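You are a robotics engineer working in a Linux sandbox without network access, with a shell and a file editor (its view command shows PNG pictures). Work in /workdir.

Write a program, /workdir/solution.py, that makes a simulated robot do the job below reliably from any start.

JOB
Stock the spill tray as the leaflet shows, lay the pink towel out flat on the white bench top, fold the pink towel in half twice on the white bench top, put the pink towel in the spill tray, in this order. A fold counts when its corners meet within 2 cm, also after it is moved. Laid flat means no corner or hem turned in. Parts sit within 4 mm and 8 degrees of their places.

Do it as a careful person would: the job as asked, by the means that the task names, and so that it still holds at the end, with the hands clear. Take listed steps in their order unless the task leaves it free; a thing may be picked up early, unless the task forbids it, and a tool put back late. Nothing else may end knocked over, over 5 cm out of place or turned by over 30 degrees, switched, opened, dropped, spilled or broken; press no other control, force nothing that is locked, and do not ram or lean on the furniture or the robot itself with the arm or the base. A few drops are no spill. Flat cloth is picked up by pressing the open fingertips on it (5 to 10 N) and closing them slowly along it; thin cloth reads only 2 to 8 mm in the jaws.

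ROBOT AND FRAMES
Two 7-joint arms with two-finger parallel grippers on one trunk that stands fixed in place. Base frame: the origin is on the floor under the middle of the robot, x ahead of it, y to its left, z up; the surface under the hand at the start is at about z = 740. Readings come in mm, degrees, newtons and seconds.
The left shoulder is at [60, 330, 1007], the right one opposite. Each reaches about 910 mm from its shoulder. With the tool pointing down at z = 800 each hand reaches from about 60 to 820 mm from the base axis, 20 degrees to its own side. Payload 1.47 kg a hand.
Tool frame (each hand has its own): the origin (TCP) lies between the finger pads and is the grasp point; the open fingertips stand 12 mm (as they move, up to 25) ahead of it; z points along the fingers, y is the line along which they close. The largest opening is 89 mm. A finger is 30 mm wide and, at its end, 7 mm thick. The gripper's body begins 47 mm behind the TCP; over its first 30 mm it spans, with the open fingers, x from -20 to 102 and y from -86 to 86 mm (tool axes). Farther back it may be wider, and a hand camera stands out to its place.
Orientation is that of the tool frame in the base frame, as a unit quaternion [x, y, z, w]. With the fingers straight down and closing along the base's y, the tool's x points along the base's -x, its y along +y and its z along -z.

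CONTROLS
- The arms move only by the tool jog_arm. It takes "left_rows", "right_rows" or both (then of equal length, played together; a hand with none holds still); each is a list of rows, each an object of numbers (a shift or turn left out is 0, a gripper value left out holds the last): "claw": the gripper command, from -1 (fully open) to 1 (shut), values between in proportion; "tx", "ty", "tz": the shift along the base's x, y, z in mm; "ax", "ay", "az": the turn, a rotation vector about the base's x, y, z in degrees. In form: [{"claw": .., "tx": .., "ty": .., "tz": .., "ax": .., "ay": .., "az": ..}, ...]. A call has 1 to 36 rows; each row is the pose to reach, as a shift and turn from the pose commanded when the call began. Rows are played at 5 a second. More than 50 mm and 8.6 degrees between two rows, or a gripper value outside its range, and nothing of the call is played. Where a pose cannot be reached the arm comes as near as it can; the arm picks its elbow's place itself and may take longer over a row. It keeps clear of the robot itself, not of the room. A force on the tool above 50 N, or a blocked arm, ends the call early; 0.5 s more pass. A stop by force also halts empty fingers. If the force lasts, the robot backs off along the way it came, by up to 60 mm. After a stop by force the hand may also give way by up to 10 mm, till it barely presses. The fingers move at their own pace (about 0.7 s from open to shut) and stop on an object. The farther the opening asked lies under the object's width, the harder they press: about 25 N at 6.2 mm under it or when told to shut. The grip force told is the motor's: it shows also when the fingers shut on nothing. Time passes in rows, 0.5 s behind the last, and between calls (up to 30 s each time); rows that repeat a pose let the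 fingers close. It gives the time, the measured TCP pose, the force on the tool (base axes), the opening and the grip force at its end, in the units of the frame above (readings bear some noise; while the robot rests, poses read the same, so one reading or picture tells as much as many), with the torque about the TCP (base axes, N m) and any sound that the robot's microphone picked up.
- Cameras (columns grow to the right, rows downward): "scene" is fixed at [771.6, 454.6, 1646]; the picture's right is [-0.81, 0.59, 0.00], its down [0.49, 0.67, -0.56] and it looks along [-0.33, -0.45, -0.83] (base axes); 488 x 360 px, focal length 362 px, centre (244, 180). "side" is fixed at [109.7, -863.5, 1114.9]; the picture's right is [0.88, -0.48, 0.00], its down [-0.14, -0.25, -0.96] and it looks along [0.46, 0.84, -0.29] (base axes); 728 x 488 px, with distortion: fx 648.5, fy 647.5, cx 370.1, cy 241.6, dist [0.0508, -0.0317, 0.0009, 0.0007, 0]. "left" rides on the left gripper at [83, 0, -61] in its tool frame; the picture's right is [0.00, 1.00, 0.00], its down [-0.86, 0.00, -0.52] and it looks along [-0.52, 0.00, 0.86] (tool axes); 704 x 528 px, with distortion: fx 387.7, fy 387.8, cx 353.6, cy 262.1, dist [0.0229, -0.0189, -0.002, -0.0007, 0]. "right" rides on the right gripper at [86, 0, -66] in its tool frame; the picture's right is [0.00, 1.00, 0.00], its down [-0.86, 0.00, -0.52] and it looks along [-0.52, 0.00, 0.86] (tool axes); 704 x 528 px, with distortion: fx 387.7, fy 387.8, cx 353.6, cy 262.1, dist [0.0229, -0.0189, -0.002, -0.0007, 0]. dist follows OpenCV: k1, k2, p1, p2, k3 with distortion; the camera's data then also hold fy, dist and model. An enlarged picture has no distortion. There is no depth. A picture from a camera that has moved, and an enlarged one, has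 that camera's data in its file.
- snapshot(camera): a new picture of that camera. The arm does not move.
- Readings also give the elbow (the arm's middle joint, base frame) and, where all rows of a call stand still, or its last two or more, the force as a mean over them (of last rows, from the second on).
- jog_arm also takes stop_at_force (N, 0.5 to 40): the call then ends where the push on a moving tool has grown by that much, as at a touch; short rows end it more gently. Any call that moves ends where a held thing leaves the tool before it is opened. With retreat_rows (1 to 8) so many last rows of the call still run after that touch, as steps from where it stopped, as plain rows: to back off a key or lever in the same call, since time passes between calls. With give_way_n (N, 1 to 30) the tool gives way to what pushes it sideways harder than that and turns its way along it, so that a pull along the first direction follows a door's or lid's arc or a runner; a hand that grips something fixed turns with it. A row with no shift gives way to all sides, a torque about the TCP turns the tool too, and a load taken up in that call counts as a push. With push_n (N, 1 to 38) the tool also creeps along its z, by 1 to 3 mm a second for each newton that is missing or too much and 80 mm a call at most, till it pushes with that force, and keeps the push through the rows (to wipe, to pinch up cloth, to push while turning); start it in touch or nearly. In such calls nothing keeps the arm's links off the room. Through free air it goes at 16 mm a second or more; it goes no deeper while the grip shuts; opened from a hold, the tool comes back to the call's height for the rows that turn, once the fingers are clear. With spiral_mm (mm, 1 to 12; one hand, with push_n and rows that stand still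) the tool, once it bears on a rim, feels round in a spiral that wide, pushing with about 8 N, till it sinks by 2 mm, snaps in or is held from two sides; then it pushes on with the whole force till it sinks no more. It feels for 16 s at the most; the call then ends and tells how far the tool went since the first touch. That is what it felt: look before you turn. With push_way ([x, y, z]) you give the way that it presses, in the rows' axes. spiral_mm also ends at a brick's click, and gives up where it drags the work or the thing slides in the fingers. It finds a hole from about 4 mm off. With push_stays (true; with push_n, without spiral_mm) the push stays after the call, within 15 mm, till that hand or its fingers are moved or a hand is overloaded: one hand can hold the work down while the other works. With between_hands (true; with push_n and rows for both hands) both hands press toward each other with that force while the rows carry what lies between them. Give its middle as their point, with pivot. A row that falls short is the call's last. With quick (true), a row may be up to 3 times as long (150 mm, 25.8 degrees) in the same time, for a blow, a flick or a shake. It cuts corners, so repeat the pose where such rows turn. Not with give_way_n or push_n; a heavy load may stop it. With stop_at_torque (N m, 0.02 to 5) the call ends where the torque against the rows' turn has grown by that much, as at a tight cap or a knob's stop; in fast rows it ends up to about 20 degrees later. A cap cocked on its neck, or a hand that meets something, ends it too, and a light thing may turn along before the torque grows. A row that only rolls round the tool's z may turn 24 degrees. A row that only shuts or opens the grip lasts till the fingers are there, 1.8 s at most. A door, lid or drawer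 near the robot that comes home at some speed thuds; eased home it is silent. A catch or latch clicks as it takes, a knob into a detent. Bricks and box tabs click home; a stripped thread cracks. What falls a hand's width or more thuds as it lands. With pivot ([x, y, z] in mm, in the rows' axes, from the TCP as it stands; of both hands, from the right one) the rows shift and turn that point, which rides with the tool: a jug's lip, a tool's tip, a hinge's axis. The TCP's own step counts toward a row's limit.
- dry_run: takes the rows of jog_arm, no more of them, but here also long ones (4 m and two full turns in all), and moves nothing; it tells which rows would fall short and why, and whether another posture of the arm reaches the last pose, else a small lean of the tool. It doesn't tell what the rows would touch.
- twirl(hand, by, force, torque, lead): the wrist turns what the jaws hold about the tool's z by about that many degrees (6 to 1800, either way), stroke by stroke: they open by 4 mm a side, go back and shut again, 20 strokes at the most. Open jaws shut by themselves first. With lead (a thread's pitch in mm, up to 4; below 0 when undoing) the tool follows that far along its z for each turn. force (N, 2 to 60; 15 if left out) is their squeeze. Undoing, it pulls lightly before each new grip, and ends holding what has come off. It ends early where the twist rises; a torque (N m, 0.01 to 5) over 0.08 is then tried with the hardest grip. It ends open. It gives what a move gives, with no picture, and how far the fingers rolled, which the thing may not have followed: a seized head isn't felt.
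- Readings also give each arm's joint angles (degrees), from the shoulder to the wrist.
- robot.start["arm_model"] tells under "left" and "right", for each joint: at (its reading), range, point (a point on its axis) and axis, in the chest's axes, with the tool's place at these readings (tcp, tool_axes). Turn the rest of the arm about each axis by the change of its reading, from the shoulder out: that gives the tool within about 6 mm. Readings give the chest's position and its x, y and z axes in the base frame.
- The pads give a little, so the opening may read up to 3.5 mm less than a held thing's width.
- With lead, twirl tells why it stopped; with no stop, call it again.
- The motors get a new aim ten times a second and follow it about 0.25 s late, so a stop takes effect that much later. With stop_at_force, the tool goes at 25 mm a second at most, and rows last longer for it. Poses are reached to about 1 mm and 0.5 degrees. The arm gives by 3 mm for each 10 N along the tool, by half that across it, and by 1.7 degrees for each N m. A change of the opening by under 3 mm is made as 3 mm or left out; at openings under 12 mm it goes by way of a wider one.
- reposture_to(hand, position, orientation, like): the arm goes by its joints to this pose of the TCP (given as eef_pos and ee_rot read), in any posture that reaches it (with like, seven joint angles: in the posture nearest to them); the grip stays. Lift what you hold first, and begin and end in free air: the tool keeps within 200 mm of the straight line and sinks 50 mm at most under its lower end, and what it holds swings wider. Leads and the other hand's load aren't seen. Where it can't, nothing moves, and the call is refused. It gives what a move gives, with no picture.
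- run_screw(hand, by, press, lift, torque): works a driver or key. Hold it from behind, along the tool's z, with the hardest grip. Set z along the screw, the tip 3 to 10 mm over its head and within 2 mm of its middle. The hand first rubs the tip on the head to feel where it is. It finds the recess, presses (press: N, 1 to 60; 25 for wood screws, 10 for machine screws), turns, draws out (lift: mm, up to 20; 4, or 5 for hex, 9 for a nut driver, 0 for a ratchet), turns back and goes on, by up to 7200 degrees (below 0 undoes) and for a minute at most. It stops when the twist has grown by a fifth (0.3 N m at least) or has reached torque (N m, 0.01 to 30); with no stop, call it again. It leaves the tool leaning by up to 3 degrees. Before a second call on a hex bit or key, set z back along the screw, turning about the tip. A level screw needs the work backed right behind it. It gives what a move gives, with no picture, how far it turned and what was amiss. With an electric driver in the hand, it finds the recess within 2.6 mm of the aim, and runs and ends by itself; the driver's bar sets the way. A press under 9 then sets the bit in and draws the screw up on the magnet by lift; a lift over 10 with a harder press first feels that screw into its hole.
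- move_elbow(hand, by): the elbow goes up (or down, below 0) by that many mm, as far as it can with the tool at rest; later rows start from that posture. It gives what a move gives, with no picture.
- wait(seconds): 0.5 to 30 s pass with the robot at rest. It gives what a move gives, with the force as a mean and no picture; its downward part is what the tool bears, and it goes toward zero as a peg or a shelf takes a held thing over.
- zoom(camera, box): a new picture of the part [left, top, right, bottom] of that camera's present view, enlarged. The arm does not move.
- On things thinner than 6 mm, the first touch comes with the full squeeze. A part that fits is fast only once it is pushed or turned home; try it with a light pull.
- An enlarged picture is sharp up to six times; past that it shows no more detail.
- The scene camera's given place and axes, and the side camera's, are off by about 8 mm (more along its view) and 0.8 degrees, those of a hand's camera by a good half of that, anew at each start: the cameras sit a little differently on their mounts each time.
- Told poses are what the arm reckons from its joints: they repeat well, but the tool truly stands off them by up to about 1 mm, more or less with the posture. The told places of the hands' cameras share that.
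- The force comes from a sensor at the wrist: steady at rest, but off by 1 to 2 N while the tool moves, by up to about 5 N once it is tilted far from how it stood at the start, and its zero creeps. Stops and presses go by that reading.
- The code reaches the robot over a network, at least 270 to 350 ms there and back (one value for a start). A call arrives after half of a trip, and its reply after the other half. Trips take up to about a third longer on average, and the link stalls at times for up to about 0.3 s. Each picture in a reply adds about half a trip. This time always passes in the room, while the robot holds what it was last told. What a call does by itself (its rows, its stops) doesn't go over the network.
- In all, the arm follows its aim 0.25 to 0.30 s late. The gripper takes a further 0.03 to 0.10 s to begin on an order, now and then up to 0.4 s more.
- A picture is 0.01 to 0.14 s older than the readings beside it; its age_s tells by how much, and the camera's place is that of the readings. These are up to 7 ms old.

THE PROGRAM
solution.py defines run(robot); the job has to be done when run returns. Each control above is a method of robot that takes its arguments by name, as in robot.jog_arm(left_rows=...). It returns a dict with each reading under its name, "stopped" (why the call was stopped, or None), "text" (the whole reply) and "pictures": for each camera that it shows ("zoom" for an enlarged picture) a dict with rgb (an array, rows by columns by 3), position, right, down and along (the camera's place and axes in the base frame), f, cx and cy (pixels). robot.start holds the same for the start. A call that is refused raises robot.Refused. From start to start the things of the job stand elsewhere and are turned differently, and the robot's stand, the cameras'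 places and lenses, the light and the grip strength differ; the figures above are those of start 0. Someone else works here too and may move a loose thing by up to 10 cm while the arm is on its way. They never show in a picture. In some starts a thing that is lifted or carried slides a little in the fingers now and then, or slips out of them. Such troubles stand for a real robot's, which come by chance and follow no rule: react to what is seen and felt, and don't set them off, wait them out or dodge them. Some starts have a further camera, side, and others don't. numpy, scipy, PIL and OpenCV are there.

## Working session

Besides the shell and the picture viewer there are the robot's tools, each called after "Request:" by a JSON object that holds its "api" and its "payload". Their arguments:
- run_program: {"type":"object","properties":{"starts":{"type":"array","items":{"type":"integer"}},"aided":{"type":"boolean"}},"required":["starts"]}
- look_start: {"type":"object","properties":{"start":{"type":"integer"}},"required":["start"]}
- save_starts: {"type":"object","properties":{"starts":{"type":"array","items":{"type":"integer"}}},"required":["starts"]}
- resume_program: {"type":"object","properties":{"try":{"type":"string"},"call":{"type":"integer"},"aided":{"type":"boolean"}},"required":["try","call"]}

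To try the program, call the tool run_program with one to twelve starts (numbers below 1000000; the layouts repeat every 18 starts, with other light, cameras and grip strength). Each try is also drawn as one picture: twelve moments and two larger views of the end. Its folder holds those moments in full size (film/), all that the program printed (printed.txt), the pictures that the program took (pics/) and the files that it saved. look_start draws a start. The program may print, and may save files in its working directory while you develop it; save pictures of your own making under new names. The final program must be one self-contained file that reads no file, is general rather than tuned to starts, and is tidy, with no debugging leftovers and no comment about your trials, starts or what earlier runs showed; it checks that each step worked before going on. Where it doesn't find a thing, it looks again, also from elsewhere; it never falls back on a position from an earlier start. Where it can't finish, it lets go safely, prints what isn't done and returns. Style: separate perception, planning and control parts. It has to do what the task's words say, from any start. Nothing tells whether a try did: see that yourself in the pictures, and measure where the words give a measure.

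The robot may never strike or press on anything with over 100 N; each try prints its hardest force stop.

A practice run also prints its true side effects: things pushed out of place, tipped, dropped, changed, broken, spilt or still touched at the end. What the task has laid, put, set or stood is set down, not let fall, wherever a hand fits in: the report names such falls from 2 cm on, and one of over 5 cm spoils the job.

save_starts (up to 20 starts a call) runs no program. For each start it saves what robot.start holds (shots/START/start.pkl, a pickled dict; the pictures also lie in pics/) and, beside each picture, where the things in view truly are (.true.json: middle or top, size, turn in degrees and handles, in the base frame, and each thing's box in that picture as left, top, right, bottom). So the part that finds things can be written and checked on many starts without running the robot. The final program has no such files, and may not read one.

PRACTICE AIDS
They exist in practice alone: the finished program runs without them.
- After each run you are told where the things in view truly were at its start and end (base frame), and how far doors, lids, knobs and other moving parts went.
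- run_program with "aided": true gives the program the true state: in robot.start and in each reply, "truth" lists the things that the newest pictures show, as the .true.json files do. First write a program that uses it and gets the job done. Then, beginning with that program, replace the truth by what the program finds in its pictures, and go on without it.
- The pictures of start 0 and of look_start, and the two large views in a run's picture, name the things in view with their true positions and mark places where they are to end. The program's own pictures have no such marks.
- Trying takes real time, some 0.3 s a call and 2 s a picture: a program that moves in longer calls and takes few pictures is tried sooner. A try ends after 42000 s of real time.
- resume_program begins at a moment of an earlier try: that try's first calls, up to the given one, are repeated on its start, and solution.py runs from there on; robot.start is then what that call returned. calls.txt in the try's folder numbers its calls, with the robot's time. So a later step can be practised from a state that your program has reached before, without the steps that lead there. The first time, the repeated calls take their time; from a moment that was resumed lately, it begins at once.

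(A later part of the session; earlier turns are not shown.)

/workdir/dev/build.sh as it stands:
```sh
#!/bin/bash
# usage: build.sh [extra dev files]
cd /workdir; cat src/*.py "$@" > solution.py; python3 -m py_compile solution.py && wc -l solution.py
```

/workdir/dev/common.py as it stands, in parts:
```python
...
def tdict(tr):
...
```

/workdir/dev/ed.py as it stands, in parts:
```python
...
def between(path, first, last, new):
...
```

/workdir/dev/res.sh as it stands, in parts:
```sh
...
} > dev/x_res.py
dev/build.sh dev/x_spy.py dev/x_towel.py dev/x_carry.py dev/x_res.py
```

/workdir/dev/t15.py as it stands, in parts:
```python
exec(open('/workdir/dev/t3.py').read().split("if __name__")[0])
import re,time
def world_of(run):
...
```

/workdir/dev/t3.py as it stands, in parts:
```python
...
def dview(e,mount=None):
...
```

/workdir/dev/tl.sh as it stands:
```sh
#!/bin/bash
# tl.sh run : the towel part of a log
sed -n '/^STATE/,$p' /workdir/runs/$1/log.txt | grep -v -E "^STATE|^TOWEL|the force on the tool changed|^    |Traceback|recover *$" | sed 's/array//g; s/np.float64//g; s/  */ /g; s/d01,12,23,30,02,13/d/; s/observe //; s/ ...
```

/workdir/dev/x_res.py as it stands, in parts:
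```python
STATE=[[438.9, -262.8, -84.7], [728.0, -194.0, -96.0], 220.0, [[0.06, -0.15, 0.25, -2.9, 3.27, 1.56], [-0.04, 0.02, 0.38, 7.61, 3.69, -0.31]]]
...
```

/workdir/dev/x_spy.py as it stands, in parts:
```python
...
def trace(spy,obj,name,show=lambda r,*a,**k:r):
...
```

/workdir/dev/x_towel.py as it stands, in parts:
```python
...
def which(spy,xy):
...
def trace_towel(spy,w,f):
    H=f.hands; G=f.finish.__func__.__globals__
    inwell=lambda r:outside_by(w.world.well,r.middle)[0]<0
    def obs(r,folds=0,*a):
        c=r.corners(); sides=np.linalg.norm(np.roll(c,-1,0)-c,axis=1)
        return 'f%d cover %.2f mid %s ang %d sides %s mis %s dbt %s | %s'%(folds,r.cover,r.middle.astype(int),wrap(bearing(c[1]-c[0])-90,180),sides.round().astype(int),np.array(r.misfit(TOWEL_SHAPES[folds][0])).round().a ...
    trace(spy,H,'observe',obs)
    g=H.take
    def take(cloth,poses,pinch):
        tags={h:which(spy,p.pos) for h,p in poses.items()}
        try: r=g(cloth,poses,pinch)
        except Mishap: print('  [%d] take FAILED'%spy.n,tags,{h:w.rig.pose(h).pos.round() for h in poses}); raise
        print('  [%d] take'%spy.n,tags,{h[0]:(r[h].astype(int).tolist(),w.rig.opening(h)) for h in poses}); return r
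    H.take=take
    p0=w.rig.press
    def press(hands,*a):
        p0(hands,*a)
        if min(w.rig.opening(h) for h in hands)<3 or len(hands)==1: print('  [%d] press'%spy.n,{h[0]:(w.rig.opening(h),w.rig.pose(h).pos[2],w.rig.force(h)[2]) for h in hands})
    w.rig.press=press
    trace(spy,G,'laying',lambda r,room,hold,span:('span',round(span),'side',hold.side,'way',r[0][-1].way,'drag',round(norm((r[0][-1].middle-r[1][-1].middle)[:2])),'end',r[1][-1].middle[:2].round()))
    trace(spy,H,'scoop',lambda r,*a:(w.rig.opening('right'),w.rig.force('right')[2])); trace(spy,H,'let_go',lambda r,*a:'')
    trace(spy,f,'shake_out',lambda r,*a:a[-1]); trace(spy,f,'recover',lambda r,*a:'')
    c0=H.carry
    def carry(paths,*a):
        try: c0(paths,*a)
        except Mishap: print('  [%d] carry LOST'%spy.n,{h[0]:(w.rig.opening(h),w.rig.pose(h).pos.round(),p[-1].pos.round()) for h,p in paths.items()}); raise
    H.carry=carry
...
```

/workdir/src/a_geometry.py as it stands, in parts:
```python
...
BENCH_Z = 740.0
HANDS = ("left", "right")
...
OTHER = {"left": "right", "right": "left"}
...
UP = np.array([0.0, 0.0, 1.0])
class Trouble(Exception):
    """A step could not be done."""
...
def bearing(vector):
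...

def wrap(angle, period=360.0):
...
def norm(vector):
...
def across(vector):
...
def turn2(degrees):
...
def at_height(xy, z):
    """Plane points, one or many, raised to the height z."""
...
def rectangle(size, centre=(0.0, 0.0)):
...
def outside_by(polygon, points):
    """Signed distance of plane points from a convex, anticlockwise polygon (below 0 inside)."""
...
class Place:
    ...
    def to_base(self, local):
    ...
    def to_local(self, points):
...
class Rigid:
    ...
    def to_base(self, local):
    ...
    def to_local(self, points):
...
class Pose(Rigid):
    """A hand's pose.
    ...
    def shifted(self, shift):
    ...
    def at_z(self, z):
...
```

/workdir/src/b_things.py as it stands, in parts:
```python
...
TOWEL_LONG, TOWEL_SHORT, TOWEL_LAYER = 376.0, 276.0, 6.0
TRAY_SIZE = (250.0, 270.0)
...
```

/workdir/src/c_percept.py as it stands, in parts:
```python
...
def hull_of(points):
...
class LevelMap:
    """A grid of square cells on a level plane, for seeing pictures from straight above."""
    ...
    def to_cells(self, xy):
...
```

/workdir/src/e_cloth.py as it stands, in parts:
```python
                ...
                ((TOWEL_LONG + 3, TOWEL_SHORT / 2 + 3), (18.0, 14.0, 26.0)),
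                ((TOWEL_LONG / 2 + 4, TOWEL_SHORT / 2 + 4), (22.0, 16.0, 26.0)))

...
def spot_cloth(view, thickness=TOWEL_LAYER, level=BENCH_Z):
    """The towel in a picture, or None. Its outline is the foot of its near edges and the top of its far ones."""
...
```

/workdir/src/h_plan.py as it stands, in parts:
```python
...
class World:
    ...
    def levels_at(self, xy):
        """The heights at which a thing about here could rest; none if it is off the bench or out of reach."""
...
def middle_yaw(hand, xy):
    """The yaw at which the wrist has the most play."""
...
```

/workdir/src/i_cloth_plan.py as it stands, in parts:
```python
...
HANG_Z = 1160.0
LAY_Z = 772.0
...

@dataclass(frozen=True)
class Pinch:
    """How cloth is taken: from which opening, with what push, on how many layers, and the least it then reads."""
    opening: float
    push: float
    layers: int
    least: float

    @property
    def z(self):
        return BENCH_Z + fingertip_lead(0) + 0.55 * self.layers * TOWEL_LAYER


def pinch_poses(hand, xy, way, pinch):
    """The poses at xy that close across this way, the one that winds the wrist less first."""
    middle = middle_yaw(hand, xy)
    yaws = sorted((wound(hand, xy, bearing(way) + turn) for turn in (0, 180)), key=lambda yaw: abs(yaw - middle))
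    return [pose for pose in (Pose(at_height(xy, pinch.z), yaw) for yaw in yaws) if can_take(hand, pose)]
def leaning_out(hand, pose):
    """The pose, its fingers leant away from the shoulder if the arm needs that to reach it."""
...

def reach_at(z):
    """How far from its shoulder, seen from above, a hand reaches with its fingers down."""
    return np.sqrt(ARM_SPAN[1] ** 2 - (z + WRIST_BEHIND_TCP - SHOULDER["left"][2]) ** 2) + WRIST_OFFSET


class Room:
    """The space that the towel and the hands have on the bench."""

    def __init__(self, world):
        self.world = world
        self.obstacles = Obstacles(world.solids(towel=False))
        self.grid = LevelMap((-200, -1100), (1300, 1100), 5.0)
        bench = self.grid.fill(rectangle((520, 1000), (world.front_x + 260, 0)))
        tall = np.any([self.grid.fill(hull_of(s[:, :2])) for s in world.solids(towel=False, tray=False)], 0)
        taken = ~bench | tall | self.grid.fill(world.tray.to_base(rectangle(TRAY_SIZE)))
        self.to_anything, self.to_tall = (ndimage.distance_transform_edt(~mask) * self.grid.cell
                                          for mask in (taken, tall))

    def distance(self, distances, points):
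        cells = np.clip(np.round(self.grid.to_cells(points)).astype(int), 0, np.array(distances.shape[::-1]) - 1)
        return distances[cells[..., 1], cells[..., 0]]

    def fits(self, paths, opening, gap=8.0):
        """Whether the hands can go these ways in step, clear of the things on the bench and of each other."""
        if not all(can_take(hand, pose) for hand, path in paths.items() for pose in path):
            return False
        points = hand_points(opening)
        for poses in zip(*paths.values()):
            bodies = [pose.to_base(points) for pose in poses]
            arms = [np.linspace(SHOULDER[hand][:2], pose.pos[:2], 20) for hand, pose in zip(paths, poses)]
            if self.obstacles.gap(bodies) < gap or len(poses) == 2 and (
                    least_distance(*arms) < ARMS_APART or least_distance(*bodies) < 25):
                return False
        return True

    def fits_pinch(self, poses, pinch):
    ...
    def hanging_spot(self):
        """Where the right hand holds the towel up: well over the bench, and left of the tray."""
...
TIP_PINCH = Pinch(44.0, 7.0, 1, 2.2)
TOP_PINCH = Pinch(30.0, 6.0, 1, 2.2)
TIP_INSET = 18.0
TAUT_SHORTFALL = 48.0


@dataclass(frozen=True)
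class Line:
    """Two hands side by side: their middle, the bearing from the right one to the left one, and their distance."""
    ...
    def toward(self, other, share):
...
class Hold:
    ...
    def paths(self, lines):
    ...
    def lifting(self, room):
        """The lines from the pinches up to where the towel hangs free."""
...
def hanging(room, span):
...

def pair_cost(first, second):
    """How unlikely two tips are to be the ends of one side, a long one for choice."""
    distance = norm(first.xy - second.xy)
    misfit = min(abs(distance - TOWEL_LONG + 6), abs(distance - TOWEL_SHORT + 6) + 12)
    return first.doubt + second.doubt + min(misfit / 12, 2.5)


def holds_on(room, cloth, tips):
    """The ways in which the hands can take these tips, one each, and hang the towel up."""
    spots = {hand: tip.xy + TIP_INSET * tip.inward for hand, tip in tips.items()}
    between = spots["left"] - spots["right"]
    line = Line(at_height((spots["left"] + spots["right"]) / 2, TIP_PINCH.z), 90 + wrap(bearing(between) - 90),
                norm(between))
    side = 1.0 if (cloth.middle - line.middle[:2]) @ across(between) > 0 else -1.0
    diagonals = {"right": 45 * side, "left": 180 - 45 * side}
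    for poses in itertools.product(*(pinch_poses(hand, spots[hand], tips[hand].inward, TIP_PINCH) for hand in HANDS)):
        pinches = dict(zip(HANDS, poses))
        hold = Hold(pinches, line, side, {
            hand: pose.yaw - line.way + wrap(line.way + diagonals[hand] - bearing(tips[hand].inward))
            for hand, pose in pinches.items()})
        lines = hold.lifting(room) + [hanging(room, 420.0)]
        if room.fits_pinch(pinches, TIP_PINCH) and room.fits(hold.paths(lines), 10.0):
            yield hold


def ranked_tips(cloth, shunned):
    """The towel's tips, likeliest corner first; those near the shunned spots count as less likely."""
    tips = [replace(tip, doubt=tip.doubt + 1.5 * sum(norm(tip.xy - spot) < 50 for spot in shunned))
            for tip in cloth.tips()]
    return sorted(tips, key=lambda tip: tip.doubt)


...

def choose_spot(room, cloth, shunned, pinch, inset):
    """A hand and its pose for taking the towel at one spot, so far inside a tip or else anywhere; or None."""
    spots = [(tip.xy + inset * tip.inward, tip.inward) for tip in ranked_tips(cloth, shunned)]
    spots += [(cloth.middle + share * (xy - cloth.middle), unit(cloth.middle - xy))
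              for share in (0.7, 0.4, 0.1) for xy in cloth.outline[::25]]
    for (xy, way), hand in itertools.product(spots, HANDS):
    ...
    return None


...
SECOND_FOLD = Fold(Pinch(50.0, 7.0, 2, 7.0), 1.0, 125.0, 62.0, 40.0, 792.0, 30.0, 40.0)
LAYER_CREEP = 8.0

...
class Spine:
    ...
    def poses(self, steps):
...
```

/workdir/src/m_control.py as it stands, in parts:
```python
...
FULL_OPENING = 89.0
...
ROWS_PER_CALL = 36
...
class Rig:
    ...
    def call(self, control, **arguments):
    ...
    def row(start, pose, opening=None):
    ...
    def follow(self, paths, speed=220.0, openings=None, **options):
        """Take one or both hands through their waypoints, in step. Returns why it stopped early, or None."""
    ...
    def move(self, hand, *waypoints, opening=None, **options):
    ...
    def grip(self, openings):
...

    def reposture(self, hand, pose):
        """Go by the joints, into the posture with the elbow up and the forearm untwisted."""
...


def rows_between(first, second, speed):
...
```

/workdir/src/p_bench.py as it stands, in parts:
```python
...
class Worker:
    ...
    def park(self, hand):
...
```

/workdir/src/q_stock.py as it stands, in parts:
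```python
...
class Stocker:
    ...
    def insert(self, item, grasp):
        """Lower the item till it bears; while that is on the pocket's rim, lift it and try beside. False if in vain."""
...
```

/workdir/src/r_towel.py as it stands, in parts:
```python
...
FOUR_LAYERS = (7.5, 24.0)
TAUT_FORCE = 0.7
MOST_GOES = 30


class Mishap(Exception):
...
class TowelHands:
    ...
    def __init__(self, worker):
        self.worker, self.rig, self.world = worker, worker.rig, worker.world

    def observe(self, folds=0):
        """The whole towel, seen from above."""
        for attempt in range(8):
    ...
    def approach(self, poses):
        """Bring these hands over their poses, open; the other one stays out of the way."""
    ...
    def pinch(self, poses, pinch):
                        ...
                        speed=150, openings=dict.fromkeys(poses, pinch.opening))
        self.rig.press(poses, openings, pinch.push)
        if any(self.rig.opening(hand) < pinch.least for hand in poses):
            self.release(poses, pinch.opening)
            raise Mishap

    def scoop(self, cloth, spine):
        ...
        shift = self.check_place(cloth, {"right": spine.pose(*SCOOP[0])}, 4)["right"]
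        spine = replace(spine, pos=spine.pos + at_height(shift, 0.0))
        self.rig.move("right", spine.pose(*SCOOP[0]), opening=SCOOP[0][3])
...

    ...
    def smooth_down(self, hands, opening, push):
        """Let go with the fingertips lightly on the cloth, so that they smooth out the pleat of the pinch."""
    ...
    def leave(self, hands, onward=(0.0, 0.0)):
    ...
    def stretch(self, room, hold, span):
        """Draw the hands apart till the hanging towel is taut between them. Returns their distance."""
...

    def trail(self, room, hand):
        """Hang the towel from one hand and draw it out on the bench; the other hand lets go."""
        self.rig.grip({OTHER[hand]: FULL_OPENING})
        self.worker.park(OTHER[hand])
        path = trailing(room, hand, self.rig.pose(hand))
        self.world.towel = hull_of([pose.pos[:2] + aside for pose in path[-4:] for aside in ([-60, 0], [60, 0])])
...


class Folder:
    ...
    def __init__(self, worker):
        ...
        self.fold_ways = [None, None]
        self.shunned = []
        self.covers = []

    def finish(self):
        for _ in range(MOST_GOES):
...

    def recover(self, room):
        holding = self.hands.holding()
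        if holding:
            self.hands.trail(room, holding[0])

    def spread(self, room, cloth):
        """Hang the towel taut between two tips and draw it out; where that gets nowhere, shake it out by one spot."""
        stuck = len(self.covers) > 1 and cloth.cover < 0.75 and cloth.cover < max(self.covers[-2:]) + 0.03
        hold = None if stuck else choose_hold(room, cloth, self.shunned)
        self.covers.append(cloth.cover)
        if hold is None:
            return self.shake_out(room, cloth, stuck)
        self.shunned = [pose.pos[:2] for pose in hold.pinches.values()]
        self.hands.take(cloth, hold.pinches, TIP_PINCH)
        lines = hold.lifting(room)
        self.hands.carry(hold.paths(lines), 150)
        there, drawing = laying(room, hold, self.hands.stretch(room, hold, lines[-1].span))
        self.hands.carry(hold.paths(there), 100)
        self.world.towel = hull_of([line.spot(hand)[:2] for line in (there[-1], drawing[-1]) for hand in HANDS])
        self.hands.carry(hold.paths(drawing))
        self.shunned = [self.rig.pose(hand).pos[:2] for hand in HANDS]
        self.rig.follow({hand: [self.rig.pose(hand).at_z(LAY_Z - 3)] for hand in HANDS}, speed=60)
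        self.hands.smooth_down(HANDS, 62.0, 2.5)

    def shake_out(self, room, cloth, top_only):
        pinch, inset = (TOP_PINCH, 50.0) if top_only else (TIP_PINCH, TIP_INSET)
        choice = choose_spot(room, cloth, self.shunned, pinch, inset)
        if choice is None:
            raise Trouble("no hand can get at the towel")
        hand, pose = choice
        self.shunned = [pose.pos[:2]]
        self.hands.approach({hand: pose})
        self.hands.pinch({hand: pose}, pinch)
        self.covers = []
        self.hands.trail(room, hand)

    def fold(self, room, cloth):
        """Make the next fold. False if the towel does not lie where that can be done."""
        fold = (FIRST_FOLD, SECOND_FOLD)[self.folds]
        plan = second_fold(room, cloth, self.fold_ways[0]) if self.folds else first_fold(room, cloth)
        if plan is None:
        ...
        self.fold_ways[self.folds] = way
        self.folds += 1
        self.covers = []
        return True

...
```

```bash
cd /workdir && python - <<'E'
import sys; sys.path.insert(0,'/workdir/dev'); from ed import *
F='src/i_cloth_plan.py'
between(F,'def reach_at','class Room','')
sub(F,'''        self.to_anything, self.to_tall = (ndimage.distance_transform_edt(~mask) * self.grid.cell
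                                          for mask in (taken, tall))

    def distance(self, distances, points):
        cells = np.clip(np.round(self.grid.to_cells(points)).astype(int), 0, np.array(distances.shape[::-1]) - 1)
        return distances[cells[..., 1], cells[..., 0]]
''','')
between(F,'        self.grid = LevelMap((-200','    def fits(self','''
    def is_bare(self, xy):
        """Whether this is a spot of the bench top itself."""
        return xy[0] > self.world.front_x + 8 and self.world.levels_at(xy) != [] and outside_by(
            rectangle(TRAY_SIZE), self.world.tray.to_local(xy))[0] > 0

''')
between(F,'def pair_cost','def holds_on','''def pair_cost(first, second):
    """How unlikely two tips are to be the ends of one side, a long one for choice."""
    distance = norm(first.xy - second.xy)
    misfit = min(abs(distance - TOWEL_LONG + 6), abs(distance - TOWEL_SHORT + 6) + 12)
    return first.doubt + second.doubt + (min(misfit / 12, 2.5) if 110 < distance < TOWEL_LONG + 30 else 4.0)


def body_side(cloth, left, right):
    """1 if the towel lies to the left of the line from the right spot to the left one, else -1."""
    return 1.0 if (cloth.middle - right) @ across(left - right) > 0 else -1.0


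''')
sub(F,"    side = 1.0 if (cloth.middle - line.middle[:2]) @ across(between) > 0 else -1.0\n","    side = body_side(cloth, spots[\"left\"], spots[\"right\"])\n")
between(F,'def ranked_tips','def choose_spot','''def ranked_tips(cloth, notes):
    """The towel's tips, likeliest corner first. Each note is a spot and the doubt that it adds to a tip there."""
    tips = [replace(tip, doubt=max(tip.doubt + sum(more for spot, more in notes if norm(tip.xy - spot) < 50), 0.3))
            for tip in cloth.tips()]
    return sorted(tips, key=lambda tip: tip.doubt)


def ranked_pairs(cloth, notes):
    return sorted(itertools.combinations(ranked_tips(cloth, notes), 2), key=lambda pair: pair_cost(*pair))


def choose_hold(room, cloth, pairs):
    """The first two-handed hold that can be had on one of these pairs of tips, or None."""
    for pair in pairs:
        tips = dict(zip(HANDS, sorted(pair, key=lambda tip: -tip.xy[1])))
        if all(room.is_bare(tip.xy + TIP_INSET * tip.inward) for tip in pair):
            for hold in holds_on(room, cloth, tips):
                return hold
    return None


def turning(room, cloth, pair):
    """A hand and two poses for sliding the towel under its fingertips till the pair of tips is farthest ahead."""
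    first, second = (tip.xy for tip in pair)
    turn = wrap(90 * body_side(cloth, first, second) - bearing(first - second))
    spot = cloth.heart
    to_pair = turn2(turn) @ ((first + second) / 2 - spot)
    aim = np.array([room.world.front_x + max(to_pair[0] + 175, 290), room.hanging_spot[1] + 205]) - to_pair
    for hand in HANDS:
        middle = (middle_yaw(hand, spot) + middle_yaw(hand, aim)) / 2
        start, goal = (leaning_out(hand, Pose(at_height(xy, BENCH_Z + 45), middle + share * turn))
                       for xy, share in ((spot, -0.5), (aim, 0.5)))
        if room.is_bare(spot) and room.fits({hand: [start.toward(goal, k / 6) for k in range(7)]}, SLIDING_OPENING):
            return hand, start, goal
    return None


def laying(room, hold, span):
    """The lines that take the hanging towel to the bench, and those that draw it out there.

    Drawn away from the robot, it is first let down before the bench's edge, which wipes its lower corners out.
    """
    length = TOWEL_SHORT if span > (TOWEL_LONG + TOWEL_SHORT) / 2 - TAUT_SHORTFALL else TOWEL_LONG
    front, (hanging_x, y, _) = room.world.front_x, hanging(room, span).middle
    for shorter, aside in itertools.product((0, 30, 60, 90, 130), (0, 40, 80)):
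        if hold.side > 0:
            end = min(front + length + 28, FARTHEST_X) - shorter
            there = [(front - 40, length + 50), (front - 40, length - 75)]
            drawing = [(front + 50, length - 75), (0.45 * front + 0.55 * end, 0.46 * length), (end - 80, 45)]
        else:
            end, start = front + 60, min(front + length + 100, FARTHEST_X) - shorter
            there = [(start, length + 30), (start, length + 5)]
            drawing = [(start - 45, length - 25), ((start + end) / 2, 0.53 * length), (end + 80, 55)]
        drawing += [(end - 25 * hold.side, 12), (end, 0), (end - 6 * hold.side, 0)]
        there, drawing = ([Line(np.array([x, y + aside, min(LAY_Z + z, HANG_Z)]), 90.0, span) for x, z in steps]
                          for steps in (there, drawing))
        if room.fits(hold.paths(there + drawing), TIP_PINCH.opening):
            return there, drawing
    return [hanging(room, span)], [Line(np.array([hanging_x, y, 830.0]), 90.0, span)]


''')
sub(F,'def choose_spot(room, cloth, shunned, pinch, inset):','def choose_spot(room, cloth, notes, pinch, inset):')
sub(F,'for tip in ranked_tips(cloth, shunned)]','for tip in ranked_tips(cloth, notes)]')
sub(F,'TAUT_SHORTFALL = 48.0\n','TAUT_SHORTFALL = 48.0\nSLIDING_OPENING = 70.0\nFARTHEST_X = 675.0\n')
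sub(F,'TOP_PINCH = Pinch(30.0, 6.0, 1, 2.2)','TOP_PINCH = Pinch(36.0, 6.5, 1, 2.2)')
sub(F,'LAYER_CREEP = 8.0','LAYER_CREEP = 5.0')
sub('src/e_cloth.py','''    @property
    def cover(self):''','''    @property
    def heart(self):
        """A spot that lies well inside it, near its middle."""
        spots = LevelMap(self.outline.min(0), self.outline.max(0), 8.0).points.reshape(-1, 2)
        depths = [cv2.pointPolygonTest(self.outline.astype(np.float32), tuple(spot), True) for spot in spots]
        return spots[np.argmax(np.minimum(depths, 60) - np.linalg.norm(spots - self.middle, axis=1) / 3)]

    @property
    def cover(self):''')
sub('src/e_cloth.py','(22.0, 16.0, 26.0)))','(34.0, 18.0, 26.0)))')
sub('src/m_control.py','''    def reposture(''','''    def wipe(self, hand, goal, push):
        """Press a hand on what lies just under it, and keep it pressing while it moves level to a pose."""
        start = self.pose(hand)
        goal = goal.at_z(start.pos[2])
        count = min(max(rows_between(start, goal, 70.0), 8), ROWS_PER_CALL - 10)
        shares = np.append(np.zeros(8), np.minimum(np.arange(1, count + 3) / count, 1.0))
        self.call("jog_arm", push_n=push,
                  **{f"{hand}_rows": [self.row(start, start.toward(goal, share)) for share in shares]})

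    def reposture(''')
F='src/r_towel.py'
sub(F,'''        self.worker, self.rig, self.world = worker, worker.rig, worker.world

    def observe''','''        self.worker, self.rig, self.world = worker, worker.rig, worker.world
        self.pinched_at = {}

    def observe''')
sub(F,"        self.rig.press(poses, openings, pinch.push)\n","        self.rig.press(poses, openings, pinch.push)\n        self.pinched_at = poses\n")
sub(F,'''    def trail(self, room, hand):''','''    def slide(self, hand, start, goal):
        """Slide and turn the whole towel under one hand's open fingertips."""
        self.approach({hand: start})
        self.rig.move(hand, start, opening=SLIDING_OPENING, speed=150)
        self.rig.wipe(hand, goal, 4.5)
        self.world.towel = self.world.towel + (goal.pos - start.pos)[:2]
        self.leave([hand])

    def put_back(self, hands):
        """Take what these hands still hold back to where they pinched it."""
        self.rig.follow({hand: [self.pinched_at[hand].shifted(z * UP) for z in (40, 4)] for hand in hands}, 120)
        self.smooth_down(hands, 62.0, 2.5)

    def trail(self, room, hand):''')
between(F,'        self.shunned = []\n        self.covers = []','    def finish','''        self.notes = []
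        self.poor_passes = 0
        self.was_turned = False

''')
between(F,'    def recover','    def fold(self','''    def recover(self, room):
        """Let go of the towel: where it was taken, if it has not come far from there, or else drawn out."""
        holding = self.hands.holding()
        for hand in set(HANDS) - set(holding):
            self.rig.grip({hand: FULL_OPENING})
            self.worker.park(hand)
        if holding and all(hand in self.hands.pinched_at and self.rig.pose(hand).pos[2] < 920 for hand in holding):
            self.hands.put_back(holding)
        elif holding:
            self.hands.trail(room, holding[0])
            self.notes = []

    def spread(self, room, cloth):
        """Make one move toward a flat towel: bring its two likeliest corners to hand, or draw it out by them."""
        pairs = ranked_pairs(cloth, self.notes)
        least = pair_cost(*pairs[0]) if pairs else np.inf
        if self.poor_passes >= 3 and least > GOOD_PAIR:
            return self.shake_out(room, cloth)
        hold = choose_hold(room, cloth, [pair for pair in pairs if pair_cost(*pair) < least + 0.8])
        if pairs and not self.was_turned and (hold is None or hold.side < 0 and cloth.cover > 0.8):
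            slide = turning(room, cloth, pairs[0])
            if slide:
                return self.turn(*slide)
        hold = hold or choose_hold(room, cloth, pairs)
        self.poor_passes = 0 if cloth.cover > 0.8 else self.poor_passes + (1.0 if least > GOOD_PAIR else 0.5)
        return self.draw_out(room, cloth, hold) if hold else self.shake_out(room, cloth)

    def turn(self, hand, start, goal):
        self.was_turned = True
        self.hands.slide(hand, start, goal)
        self.notes = [(goal.to_base(start.to_local(at_height(spot, BENCH_Z)))[:2], more) for spot, more in self.notes]

    def draw_out(self, room, cloth, hold):
        """Hang the towel taut between two tips and draw it out on the bench."""
        self.was_turned = False
        self.notes = self.notes + [(pose.pos[:2], 1.0) for pose in hold.pinches.values()]
        self.hands.take(cloth, hold.pinches, TIP_PINCH)
        lines = hold.lifting(room)
        self.hands.carry(hold.paths(lines), 150)
        self.hands.pinched_at = {}
        span = self.hands.stretch(room, hold, lines[-1].span)
        there, drawing = laying(room, hold, span)
        self.hands.carry(hold.paths(there), 100)
        self.world.towel = hull_of([line.spot(hand)[:2] for line in (drawing[0], drawing[-1]) for hand in HANDS])
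        self.hands.carry(hold.paths(drawing))
        self.notes = [(self.rig.pose(hand).pos[:2], -10.0 if span > DIAGONAL_SPAN else 1.2) for hand in HANDS]
        self.rig.follow({hand: [self.rig.pose(hand).at_z(LAY_Z - 3)] for hand in HANDS}, speed=60)
        self.hands.smooth_down(HANDS, 62.0, 2.5)

    def shake_out(self, room, cloth):
        """Hang the towel from one spot of its top layer and trail it along the bench."""
        pinch, inset = (TOP_PINCH, 50.0) if cloth.cover < 0.3 else (TIP_PINCH, TIP_INSET)
        choice = choose_spot(room, cloth, self.notes, pinch, inset)
        if choice is None:
            raise Trouble("no hand can get at the towel")
        hand, pose = choice
        self.notes = self.notes + [(pose.pos[:2], 3.0)]
        self.hands.approach({hand: pose})
        self.hands.pinch({hand: pose}, pinch)
        self.hands.trail(room, hand)
        self.notes, self.poor_passes, self.was_turned = [], 0, False

''')
sub(F,"        self.folds += 1\n        self.covers = []\n","        self.folds += 1\n        self.notes = []\n")
sub(F,"        spine = replace(spine, pos=","        self.pinched_at = {}\n        spine = replace(spine, pos=")
sub(F,"TAUT_FORCE = 0.7\n","TAUT_FORCE = 0.7\nDIAGONAL_SPAN = 420.0\nGOOD_PAIR = 3.5\n")
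sub(F,"        self.rig.grip({OTHER[hand]: FULL_OPENING})\n        self.worker.park(OTHER[hand])\n        path","        self.rig.grip({OTHER[hand]: FULL_OPENING})\n        self.worker.park(OTHER[hand])\n        path")
sub('dev/x_towel.py',"        tags={h:which(spy,p.pos) for h,p in poses.items()}\n","        tags={h:which(spy,p.pos) for h,p in poses.items()}; print('[%d] AIM'%spy.n,[p.pos[:2].round().tolist() for p in poses.values()])\n")
sub('dev/x_towel.py',"'way',r[0][-1].way,'drag',round(norm((r[0][-1].middle-r[1][-1].middle)[:2])),","")
sub('dev/x_towel.py',"trace(spy,f,'shake_out',lambda r,*a:a[-1]);","trace(spy,f,'shake_out',lambda r,*a:''); trace(spy,f,'turn',lambda r,h,a,b:(h,round(b.yaw-a.yaw),a.pos[:2].round(),b.pos[:2].round()));")
sub('dev/tl.sh','"^STATE|','"AIM|^STATE|')
E
grep -n "to_anything\|to_tall\|shunned\|covers" src/*.py; cat > dev/t19.py <<'E'
"""offline: the spreading decision at each recorded observation"""
exec(open('/workdir/dev/t15.py').read().split("if __name__=='__main__':\n  for run")[0])
def decide(W,e):
    v=dview(e,e['mount']); c=spot_cloth(v); C=np.array(tdict(e['truth'])['pink towel']['own_corners']); room=Room(W); t0=time.time()
    wh=lambda p:'%d@%d'%(np.linalg.norm(C[:,:2]-p[:2],axis=1).argmin(),np.linalg.norm(C[:,:2]-p[:2],axis=1).min())
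    pairs=ranked_pairs(c,[]); out=['%.2f'%c.cover,' '.join('%s:%.1f'%(wh(t.xy),t.doubt) for t in ranked_tips(c,[]))]
    if pairs:
        least=pair_cost(*pairs[0]); h=choose_hold(room,c,[p for p in pairs if pair_cost(*p)<least+0.8]); tr=turning(room,c,pairs[0])
        out+=['| %.1f'%least,[wh(t.xy) for t in pairs[0]],'hold',h and h.side,'turn',tr and (tr[0][0],round(tr[2].yaw-tr[1].yaw))]
        if h: out+=[[(len(l[1]),l[1][-1].middle[:2].round().astype(int).tolist()) for l in (laying(room,h,s) for s in (238,338,442))]]
    return out+['%.1fs'%(time.time()-t0)]
if len(sys.argv)>1:
  for run in sys.argv[1:]:
    run='runs/'+run; W=world_of(run); d=pickle.load(open(run+'/data.pkl','rb'))
    for n in re.findall(r'\[(\d+) t\d+\] observe f0',open(run+'/log.txt').read())[:22]: print(n,*decide(W,[x for x in d if int(x['tag'])<=int(n)][-1]))
else:
  for run in sorted(glob.glob('runs/027_start*'))+['runs/026_start%d'%k for k in (1,3,4,6,12)]:
    print(run[-7:],*decide(world_of(run),pickle.load(open(run+'/data.pkl','rb'))[-2]))
E
dev/build.sh; python dev/t19.py | sed "s/'//g"; python dev/t19.py 045_start17 | sed "s/'//g" | cut -c1-120
```

```text
src/a_geometry.py:227:        """Millimetres that one pixel covers at this point."""
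2344 solution.py
start10 0.32 2@1:0.3 1@1:2.2 3@67:4.2 3@103:5.8 0@91:7.6 1@71:7.6 0@65:8.6 | 5.0 [2@1, 1@1] hold None turn (l, 93) 0.0s
start11 0.29 2@4:0.9 3@87:1.5 1@1:2.0 2@106:5.6 1@68:6.7 3@21:8.4 1@76:11.2 | 3.8 [2@4, 3@87] hold None turn (l, -153) 0.0s
start13 0.40 3@3:2.1 1@1:2.4 2@3:4.3 0@89:4.8 3@117:6.8 0@63:11.3 | 6.9 [3@3, 1@1] hold 1.0 turn (l, -20) [(6, [618, 89]), (6, [518, 139]), (1, [410, 191])] 0.1s
start14 0.33 2@0:1.8 1@1:2.7 3@137:3.4 3@64:3.6 1@68:6.1 0@59:10.2 | 6.4 [2@0, 3@64] hold None turn (l, -148) 0.0s
start15 0.29 2@27:2.0 1@0:3.0 0@91:4.0 2@63:6.8 3@74:6.9 3@59:7.5 | 7.6 [2@27, 1@0] hold None turn (l, 70) 0.0s
start16 0.37 2@2:1.7 1@2:2.7 3@3:3.1 1@66:7.8 0@137:7.9 0@63:9.8 2@55:10.1 | 6.8 [2@2, 1@2] hold -1.0 turn (l, 87) [(6, [282, 89]), (1, [406, 139]), (6, [282, 191])] 0.1s
start17 0.31 2@1:1.2 1@1:2.4 3@75:4.6 3@72:5.2 2@109:5.8 1@60:7.9 0@57:8.6 1@75:11.6 | 6.1 [2@1, 1@1] hold None turn (l, 85) 0.0s
_start2 0.31 2@2:2.1 1@0:3.6 3@85:4.5 2@134:6.5 3@64:7.2 1@70:9.6 1@78:10.3 | 8.2 [2@2, 1@0] hold None turn (l, 107) 0.0s
_start5 0.30 2@3:0.8 3@80:1.6 1@1:2.5 3@83:5.4 3@76:6.6 1@66:7.3 2@118:7.3 0@62:9.0 1@78:12.1 | 4.3 [2@3, 3@80] hold None turn (l, -163) 0.0s
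_start7 0.34 2@0:0.8 1@1:2.7 3@70:4.3 3@110:6.0 1@60:7.8 3@66:9.0 0@61:9.7 1@78:11.3 | 6.0 [2@0, 1@1] hold None turn (l, 76) 0.0s
_start8 0.37 2@2:0.7 3@1:2.5 1@1:2.6 3@98:2.9 1@64:6.3 0@71:8.6 | 4.5 [2@2, 3@1] hold -1.0 turn (l, -160) [(6, [384, 89]), (6, [384, 139]), (6, [384, 191])] 0.1s
_start9 0.31 2@2:1.3 1@3:2.0 3@77:4.3 3@70:5.7 2@106:5.8 1@59:8.2 0@56:9.8 1@79:12.0 | 5.7 [2@2, 1@3] hold None turn (l, 85) 0.0s
_start1 0.35 2@1:1.2 3@0:2.5 1@29:3.2 1@1:3.6 1@66:6.2 0@59:8.9 1@59:9.3 | 4.7 [2@1, 3@0] hold None turn (l, -173) 0.0s
_start3 0.35 2@4:2.4 3@3:2.4 1@2:2.6 0@118:5.6 1@63:7.4 0@65:8.6 | 6.6 [2@4, 3@3] hold -1.0 turn (l, -165) [(6, [282, 89]), (1, [406, 139]), (6, [282, 191])] 0.1s
_start4 0.39 2@2:0.8 1@1:2.4 3@2:2.9 1@69:6.0 3@127:6.4 0@65:7.9 | 5.7 [2@2, 1@1] hold -1.0 turn (l, 92) [(6, [282, 117]), (6, [282, 247]), (6, [282, 219])] 0.1s
_start6 0.33 2@2:0.4 1@3:2.2 3@70:4.3 3@105:6.4 1@71:7.6 0@63:8.5 3@82:9.5 | 5.1 [2@2, 1@3] hold None turn (l, 91) 0.0s
start12 0.34 1@3:2.2 2@21:5.8 3@70:6.0 1@75:6.4 3@90:8.0 0@76:8.5 2@45:9.4 3@95:9.7 | 10.5 [1@3, 2@21] hold None turn (l, 84) 0.0s
41 0.31 1@1:1.9 1@134:4.5 0@7:4.8 1@198:4.9 3@87:5.1 | 8.9 [1@1, 1@134] hold None turn (l, 12) 0.0s
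63 0.45 1@91:2.6 0@2:3.0 3@20:4.4 2@75:7.5 2@63:7.7 | 8.1 [1@91, 0@2] hold None turn (l, 11) 0.0s
92 0.40 3@1:3.2 0@9:4.1 2@73:5.4 1@35:5.6 2@73:7.3 | 9.4 [3@1, 0@9] hold 1.0 turn (l, -35) [(6, [558, 89]), (6, [518, 13
109 0.35 3@67:2.0 0@72:2.2 1@2:4.9 0@6:5.4 1@132:5.4 3@35:8.5 | 6.7 [3@67, 0@72] hold None turn (l, 81) 0.0s
130 0.52 3@33:0.7 1@63:3.2 2@102:3.7 0@23:3.9 2@3:7.2 | 5.7 [3@33, 0@23] hold -1.0 turn (l, -163) [(6, [286, 89]), (6, [
151 0.79 3@39:0.3 0@26:0.4 2@48:1.3 1@28:2.3 | 2.5 [3@39, 0@26] hold -1.0 turn (l, -149) [(6, [286, 89]), (6, [286, 219]
170 0.95 3@1:1.5 0@1:1.7 1@1:1.8 2@2:2.4 2@41:8.0 | 4.1 [0@1, 1@1] hold 1.0 turn (l, 30) [(6, [618, 169]), (6, [518, 139
193 0.45 2@1:1.3 0@13:3.3 2@64:4.4 1@99:8.4 | 8.6 [2@1, 0@13] hold -1.0 turn (l, -169) [(1, [410, 89]), (6, [286, 219]),
210 0.41 1@46:2.2 0@131:2.2 3@1:2.4 2@75:3.1 2@113:7.2 | 6.2 [1@46, 0@131] hold -1.0 turn (l, 56) [(6, [286, 89]), (6, [
241 0.50 3@129:1.7 2@2:2.7 3@18:6.2 2@68:6.7 1@79:7.9 | 7.0 [3@129, 2@2] hold None turn (l, 179) 0.0s
265 0.59 2@0:1.1 3@132:1.3 1@0:1.4 3@9:3.4 3@38:9.1 | 4.9 [2@0, 3@132] hold 1.0 turn (l, -177) [(6, [618, 169]), (6, [51
293 0.63 1@1:0.7 2@1:1.4 0@109:3.4 2@156:8.1 | 3.3 [1@1, 2@1] hold None turn (l, -120) 0.0s
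321 0.74 1@0:0.7 2@2:1.0 3@122:2.2 | 2.8 [1@0, 2@2] hold None turn (l, -71) 0.0s
349 0.79 1@0:0.6 2@2:0.7 3@123:5.5 3@154:6.7 0@79:9.2 | 2.4 [1@0, 2@2] hold None turn (l, -111) 0.0s
373 0.69 3@2:1.6 1@12:3.5 0@3:3.5 3@169:8.0 | 6.6 [3@2, 0@3] hold 1.0 turn (l, 41) [(6, [618, 169]), (6, [518, 139]), (6
382 0.69 0@2:1.2 3@1:2.0 1@5:2.4 3@161:7.0 | 4.2 [0@2, 1@5] hold 1.0 turn (l, -46) [(6, [618, 169]), (6, [518, 139]), (6
399 0.35 2@4:1.1 0@15:7.2 2@44:7.5 | 10.9 [2@4, 0@15] hold -1.0 turn (l, -158) [(1, [410, 89]), (6, [286, 219]), (6, [28
433 0.56 1@1:1.1 3@2:2.4 2@7:3.6 0@15:8.3 | 5.7 [1@1, 2@7] hold 1.0 turn (l, 49) [(6, [618, 169]), (6, [518, 139]), (6, 
452 0.96 0@2:0.7 2@2:1.0 1@5:1.0 3@69:7.2 | 2.1 [0@2, 1@5] hold None turn (l, -54) 0.0s
486 0.57 0@1:2.9 1@2:3.1 2@7:3.5 3@24:5.7 3@27:6.7 | 7.3 [0@1, 1@2] hold -1.0 turn (l, -146) [(1, [410, 89]), (6, [286, 
495 0.57 1@2:2.4 0@1:3.0 2@5:3.4 3@23:6.4 3@27:6.9 | 6.8 [1@2, 0@1] hold -1.0 turn (l, -148) [(1, [410, 89]), (6, [286, 
504 0.57 1@2:1.9 0@1:3.1 2@6:3.4 3@21:6.3 3@26:7.7 | 6.7 [1@2, 0@1] hold -1.0 turn (l, -148) [(1, [410, 89]), (6, [286, 
```

```bash
cd /workdir && python - <<'E'
import sys; sys.path.insert(0,'/workdir/dev'); from ed import *
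F='src/i_cloth_plan.py'
between(F,'def pair_cost','def body_side','''@dataclass(frozen=True)
class Pair:
    """Two tips; doubt grows as they seem less like the ends of one side, a long one for choice."""
    tips: tuple
    doubt: float


''')
between(F,'def ranked_pairs','def choose_hold','''def ranked_pairs(cloth, notes):
    """Pairs of tips, best first. How far apart they are tells the more, the more open the towel lies."""
    pairs = []
    for first, second in itertools.combinations(ranked_tips(cloth, notes), 2):
        distance = norm(first.xy - second.xy)
        misfit = min(abs(distance - TOWEL_LONG + 6), abs(distance - TOWEL_SHORT + 6) + 15) / 12
        unlikely = min(misfit, 3.0) * np.interp(cloth.cover, [0.35, 0.55], [0.0, 1.0])
        pairs.append(Pair((first, second), first.doubt + second.doubt + (
            unlikely if 110 < distance < TOWEL_LONG + 30 else 4.0)))
    return sorted(pairs, key=lambda pair: pair.doubt)


''')
sub(F,"sorted(pair, key=lambda tip: -tip.xy[1])","sorted(pair.tips, key=lambda tip: -tip.xy[1])")
sub(F,"tip.inward) for tip in pair):","tip.inward) for tip in pair.tips):")
sub(F,"(tip.xy for tip in pair)","(tip.xy for tip in pair.tips)")
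sub(F,'''        if room.fits_pinch(pinches, TIP_PINCH) and room.fits(hold.paths(lines), 10.0):
            yield hold''','''        if (room.fits_pinch(pinches, TIP_PINCH) and room.fits(hold.paths(lines), 10.0)
                and all(laying(room, hold, span) for span in (230.0, 340.0, 450.0))):
            yield hold''')
sub(F,'''    front, (hanging_x, y, _) = room.world.front_x, hanging(room, span).middle''','''    front, y = room.world.front_x, hanging(room, span).middle[1]''')
sub(F,'''    return [hanging(room, span)], [Line(np.array([hanging_x, y, 830.0]), 90.0, span)]''','''    return None''')
sub(F,'''"""The lines that take the hanging towel to the bench, and those that draw it out there.''','''"""The lines that take the hanging towel to the bench, and those that draw it out there; or None.''')
F='src/r_towel.py'
sub(F,"least = pair_cost(*pairs[0]) if","least = pairs[0].doubt if")
sub(F,"if pair_cost(*pair) < least","if pair.doubt < least")
sub(F,"        there, drawing = laying(room, hold, span)\n","""        plan = laying(room, hold, span)
        if plan is None:
            raise Mishap
        there, drawing = plan
""")
sub('dev/t19.py',"least=pair_cost(*pairs[0])","least=pairs[0].doubt"); sub('dev/t19.py',"pair_cost(*p)","p.doubt"); sub('dev/t19.py',"for t in pairs[0]]","for t in pairs[0].tips]")
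sub('dev/t19.py',"[(len(l[1]),l[1][-1].middle[:2].round().astype(int).tolist())","[l and l[1][-1].middle[:2].round().astype(int).tolist()")
sub('dev/t19.py',"' '.join('%s:%.1f'%(wh(t.xy),t.doubt) for t in ranked_tips(c,[]))","' '.join('%s:%.1f'%(wh(t.xy),t.doubt) for t in ranked_tips(c,[])[:3])")
s=open('dev/x_towel.py').read(); i=s.index("    trace(spy,G,'laying'"); j=s.index('\n',i)
s=s[:i]+"    trace(spy,H,'stretch',lambda r,room,hold,span:('span',round(r),'side',hold.side))"+s[j:]; open('dev/x_towel.py','w').write(s)
E
dev/build.sh; python dev/t19.py | sed "s/'//g" | cut -c1-130
dev/res.sh 044_start17 "H=f.hands; room=Room(w.world)
c=H.observe(0); k=c.corners(); k=k[np.argsort(k[:,1])[2:]]; f.turn(*turning(room,c,Pair(tuple(Tip(x,x,0) for x in k),0)))
c=H.observe(0); k=c.corners(); f.turn(*turning(room,c,Pair(tuple(Tip(x,x,0) for x in k[:2]),0)))
c=H.observe(0); f.spread(room,c); H.observe(0)"
```

```text
2356 solution.py
start10 0.32 2@1:0.3 1@1:2.2 3@67:4.2 | 2.5 [2@1, 1@1] hold None turn (l, 93) 0.0s
start11 0.29 2@4:0.9 3@87:1.5 1@1:2.0 | 2.4 [2@4, 3@87] hold None turn (l, -153) 0.0s
start13 0.40 3@3:2.1 1@1:2.4 2@3:4.3 | 5.1 [3@3, 1@1] hold 1.0 turn (l, -20) [[618, 89], [518, 139], [518, 191]] 0.2s
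start14 0.33 2@0:1.8 1@1:2.7 3@137:3.4 | 4.5 [2@0, 1@1] hold None turn (l, 96) 0.0s
start15 0.29 2@27:2.0 1@0:3.0 0@91:4.0 | 5.1 [2@27, 1@0] hold None turn (l, 70) 0.0s
start16 0.37 2@2:1.7 1@2:2.7 3@3:3.1 | 4.5 [2@2, 1@2] hold None turn (l, 87) 0.0s
start17 0.31 2@1:1.2 1@1:2.4 3@75:4.6 | 3.6 [2@1, 1@1] hold None turn (l, 85) 0.0s
_start2 0.31 2@2:2.1 1@0:3.6 3@85:4.5 | 5.7 [2@2, 1@0] hold None turn (l, 107) 0.0s
_start5 0.30 2@3:0.8 3@80:1.6 1@1:2.5 | 2.5 [2@3, 3@80] hold None turn (l, -163) 0.0s
_start7 0.34 2@0:0.8 1@1:2.7 3@70:4.3 | 3.5 [2@0, 1@1] hold None turn (l, 76) 0.0s
_start8 0.37 2@2:0.7 3@1:2.5 1@1:2.6 | 3.3 [2@2, 3@1] hold -1.0 turn (l, -160) [[384, 89], [384, 139], [384, 191]] 0.1s
_start9 0.31 2@2:1.3 1@3:2.0 3@77:4.3 | 3.2 [2@2, 1@3] hold None turn (l, 85) 0.0s
_start1 0.35 2@1:1.2 3@0:2.5 1@29:3.2 | 3.7 [2@1, 3@0] hold None turn (l, -173) 0.0s
_start3 0.35 2@4:2.4 3@3:2.4 1@2:2.6 | 4.9 [2@4, 3@3] hold 1.0 turn (l, -165) [[614, 89], [514, 139], [514, 191]] 0.2s
_start4 0.39 2@2:0.8 1@1:2.4 3@2:2.9 | 3.9 [2@2, 1@1] hold -1.0 turn (l, 92) [[282, 117], [282, 247], [282, 219]] 0.1s
_start6 0.33 2@2:0.4 1@3:2.2 3@70:4.3 | 2.6 [2@2, 1@3] hold None turn (l, 91) 0.0s
start12 0.34 1@3:2.2 2@21:5.8 3@70:6.0 | 8.0 [1@3, 2@21] hold None turn (l, 84) 0.0s
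2487 solution.py
```

Request:
{"api": "resume_program", "payload": {"try": "044_start17", "call": 336, "aided": true}}

```text
start 17: the program ran to its end; ended at 805 s after 38 calls; force stops 0; side effects: none; picture: runs/046_start17/film.png
truly, at the start (base frame, mm): spill tray middle [438.0, -263.0, 756.0], turned -85.0 degrees; disinfectant bottle middle [719.0, 172.0, 796.0], turned 117.0 degrees; absorbent shaker middle [451.0, 370.0, 785.0], turned 145.0 degrees; glove pack middle [488.0, 143.0, 782.0], turned -14.0 degrees; waste bag roll middle [466.0, 234.0, 787.0], turned -75.0 degrees; wipe pack middle [340.0, 345.0, 777.0], turned -148.0 degrees; pink towel middle [379.0, 37.0, 760.0], its own corners [[403.0, 72.0, 743.0], [453.0, -55.0, 743.0], [284.0, -71.0, 743.0], [380.0, 94.0, 794.0]], 30% lying open; white bench top top [578.0, -80.0, 740.0], turned -90.0 degrees; spill tray top [404.0, -267.0, 744.0], turned -85.0 degrees; leaflet middle [728.0, -194.0, 873.0], turned -97.0 degrees
truly, at the end (base frame, mm): spill tray middle [438.0, -263.0, 756.0], turned -85.0 degrees; disinfectant bottle middle [527.0, -158.0, 800.0], turned -28.0 degrees; absorbent shaker middle [533.0, -212.0, 789.0], turned -14.0 degrees; glove pack middle [537.0, -263.0, 786.0], turned -85.0 degrees; waste bag roll middle [540.0, -304.0, 791.0], turned 126.0 degrees; wipe pack middle [546.0, -351.0, 781.0], turned 5.0 degrees; pink towel middle [399.0, 138.0, 743.0], its own corners [[533.0, -45.0, 743.0], [536.0, 317.0, 743.0], [270.0, 328.0, 744.0], [270.0, -50.0, 746.0]], 96% lying open; white bench top top [578.0, -80.0, 740.0], turned -90.0 degrees; spill tray top [404.0, -267.0, 744.0], turned -85.0 degrees
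```

```bash
cd /workdir && W=200 dev/tl.sh 046_start17; python dev/obs.py 4 046_start17
```

```text
 [2 t713] f0 cover 0.98 mid [405 154] ang 0 sides [377 269 363 264] mis [13 8 9] dbt 2.3 | open 0.98 top 749 z[1, 0, 0, 3] d [363, 266, 379, 267, 453, 460]
 [7 t726] turn ('left', -90, ([402., 155]), ([395., 179]))
 [10 t731] f0 cover 0.83 mid [386 167] ang -32 sides [371 273 242 272] mis [134 31 35] dbt 3.1 | open 0.83 top 766 z[1, 0, 0, -7] d [371, 275, 240, 274, 387, 424]
 [15 t744] turn ('left', 33, ([384., 165]), ([396., 164]))
 [18 t747] f0 cover 0.85 mid [393 165] ang -30 sides [371 274 249 277] mis [127 29 31] dbt 1.8 | open 0.84 top 767 z[0, 0, 0, 1] d [371, 277, 245, 273, 395, 421]
 [25] take {'left': '1@19', 'right': '0@17'} {'l': ([1, -1], 5.2), 'r': ([1, 0], 4.8)}
 [28 t777] stretch ('span', 332, 'side', 1.0)
 [38 t804] f0 cover 0.97 mid [397 136] ang 0 sides [362 267 378 265] mis [14 11 3] dbt 1.1 | open 0.96 top 755 z[0, 0, 1, 3] d [362, 266, 378, 263, 456, 453]
DONE 38 open 0.96 top 755 z[0, 0, 1, 3] d [362, 266, 378, 263, 456, 453]
REAL 217 {'jog_arm': 200, 'snapshot': 7, 'reposture_to': 9} 6 pics
```

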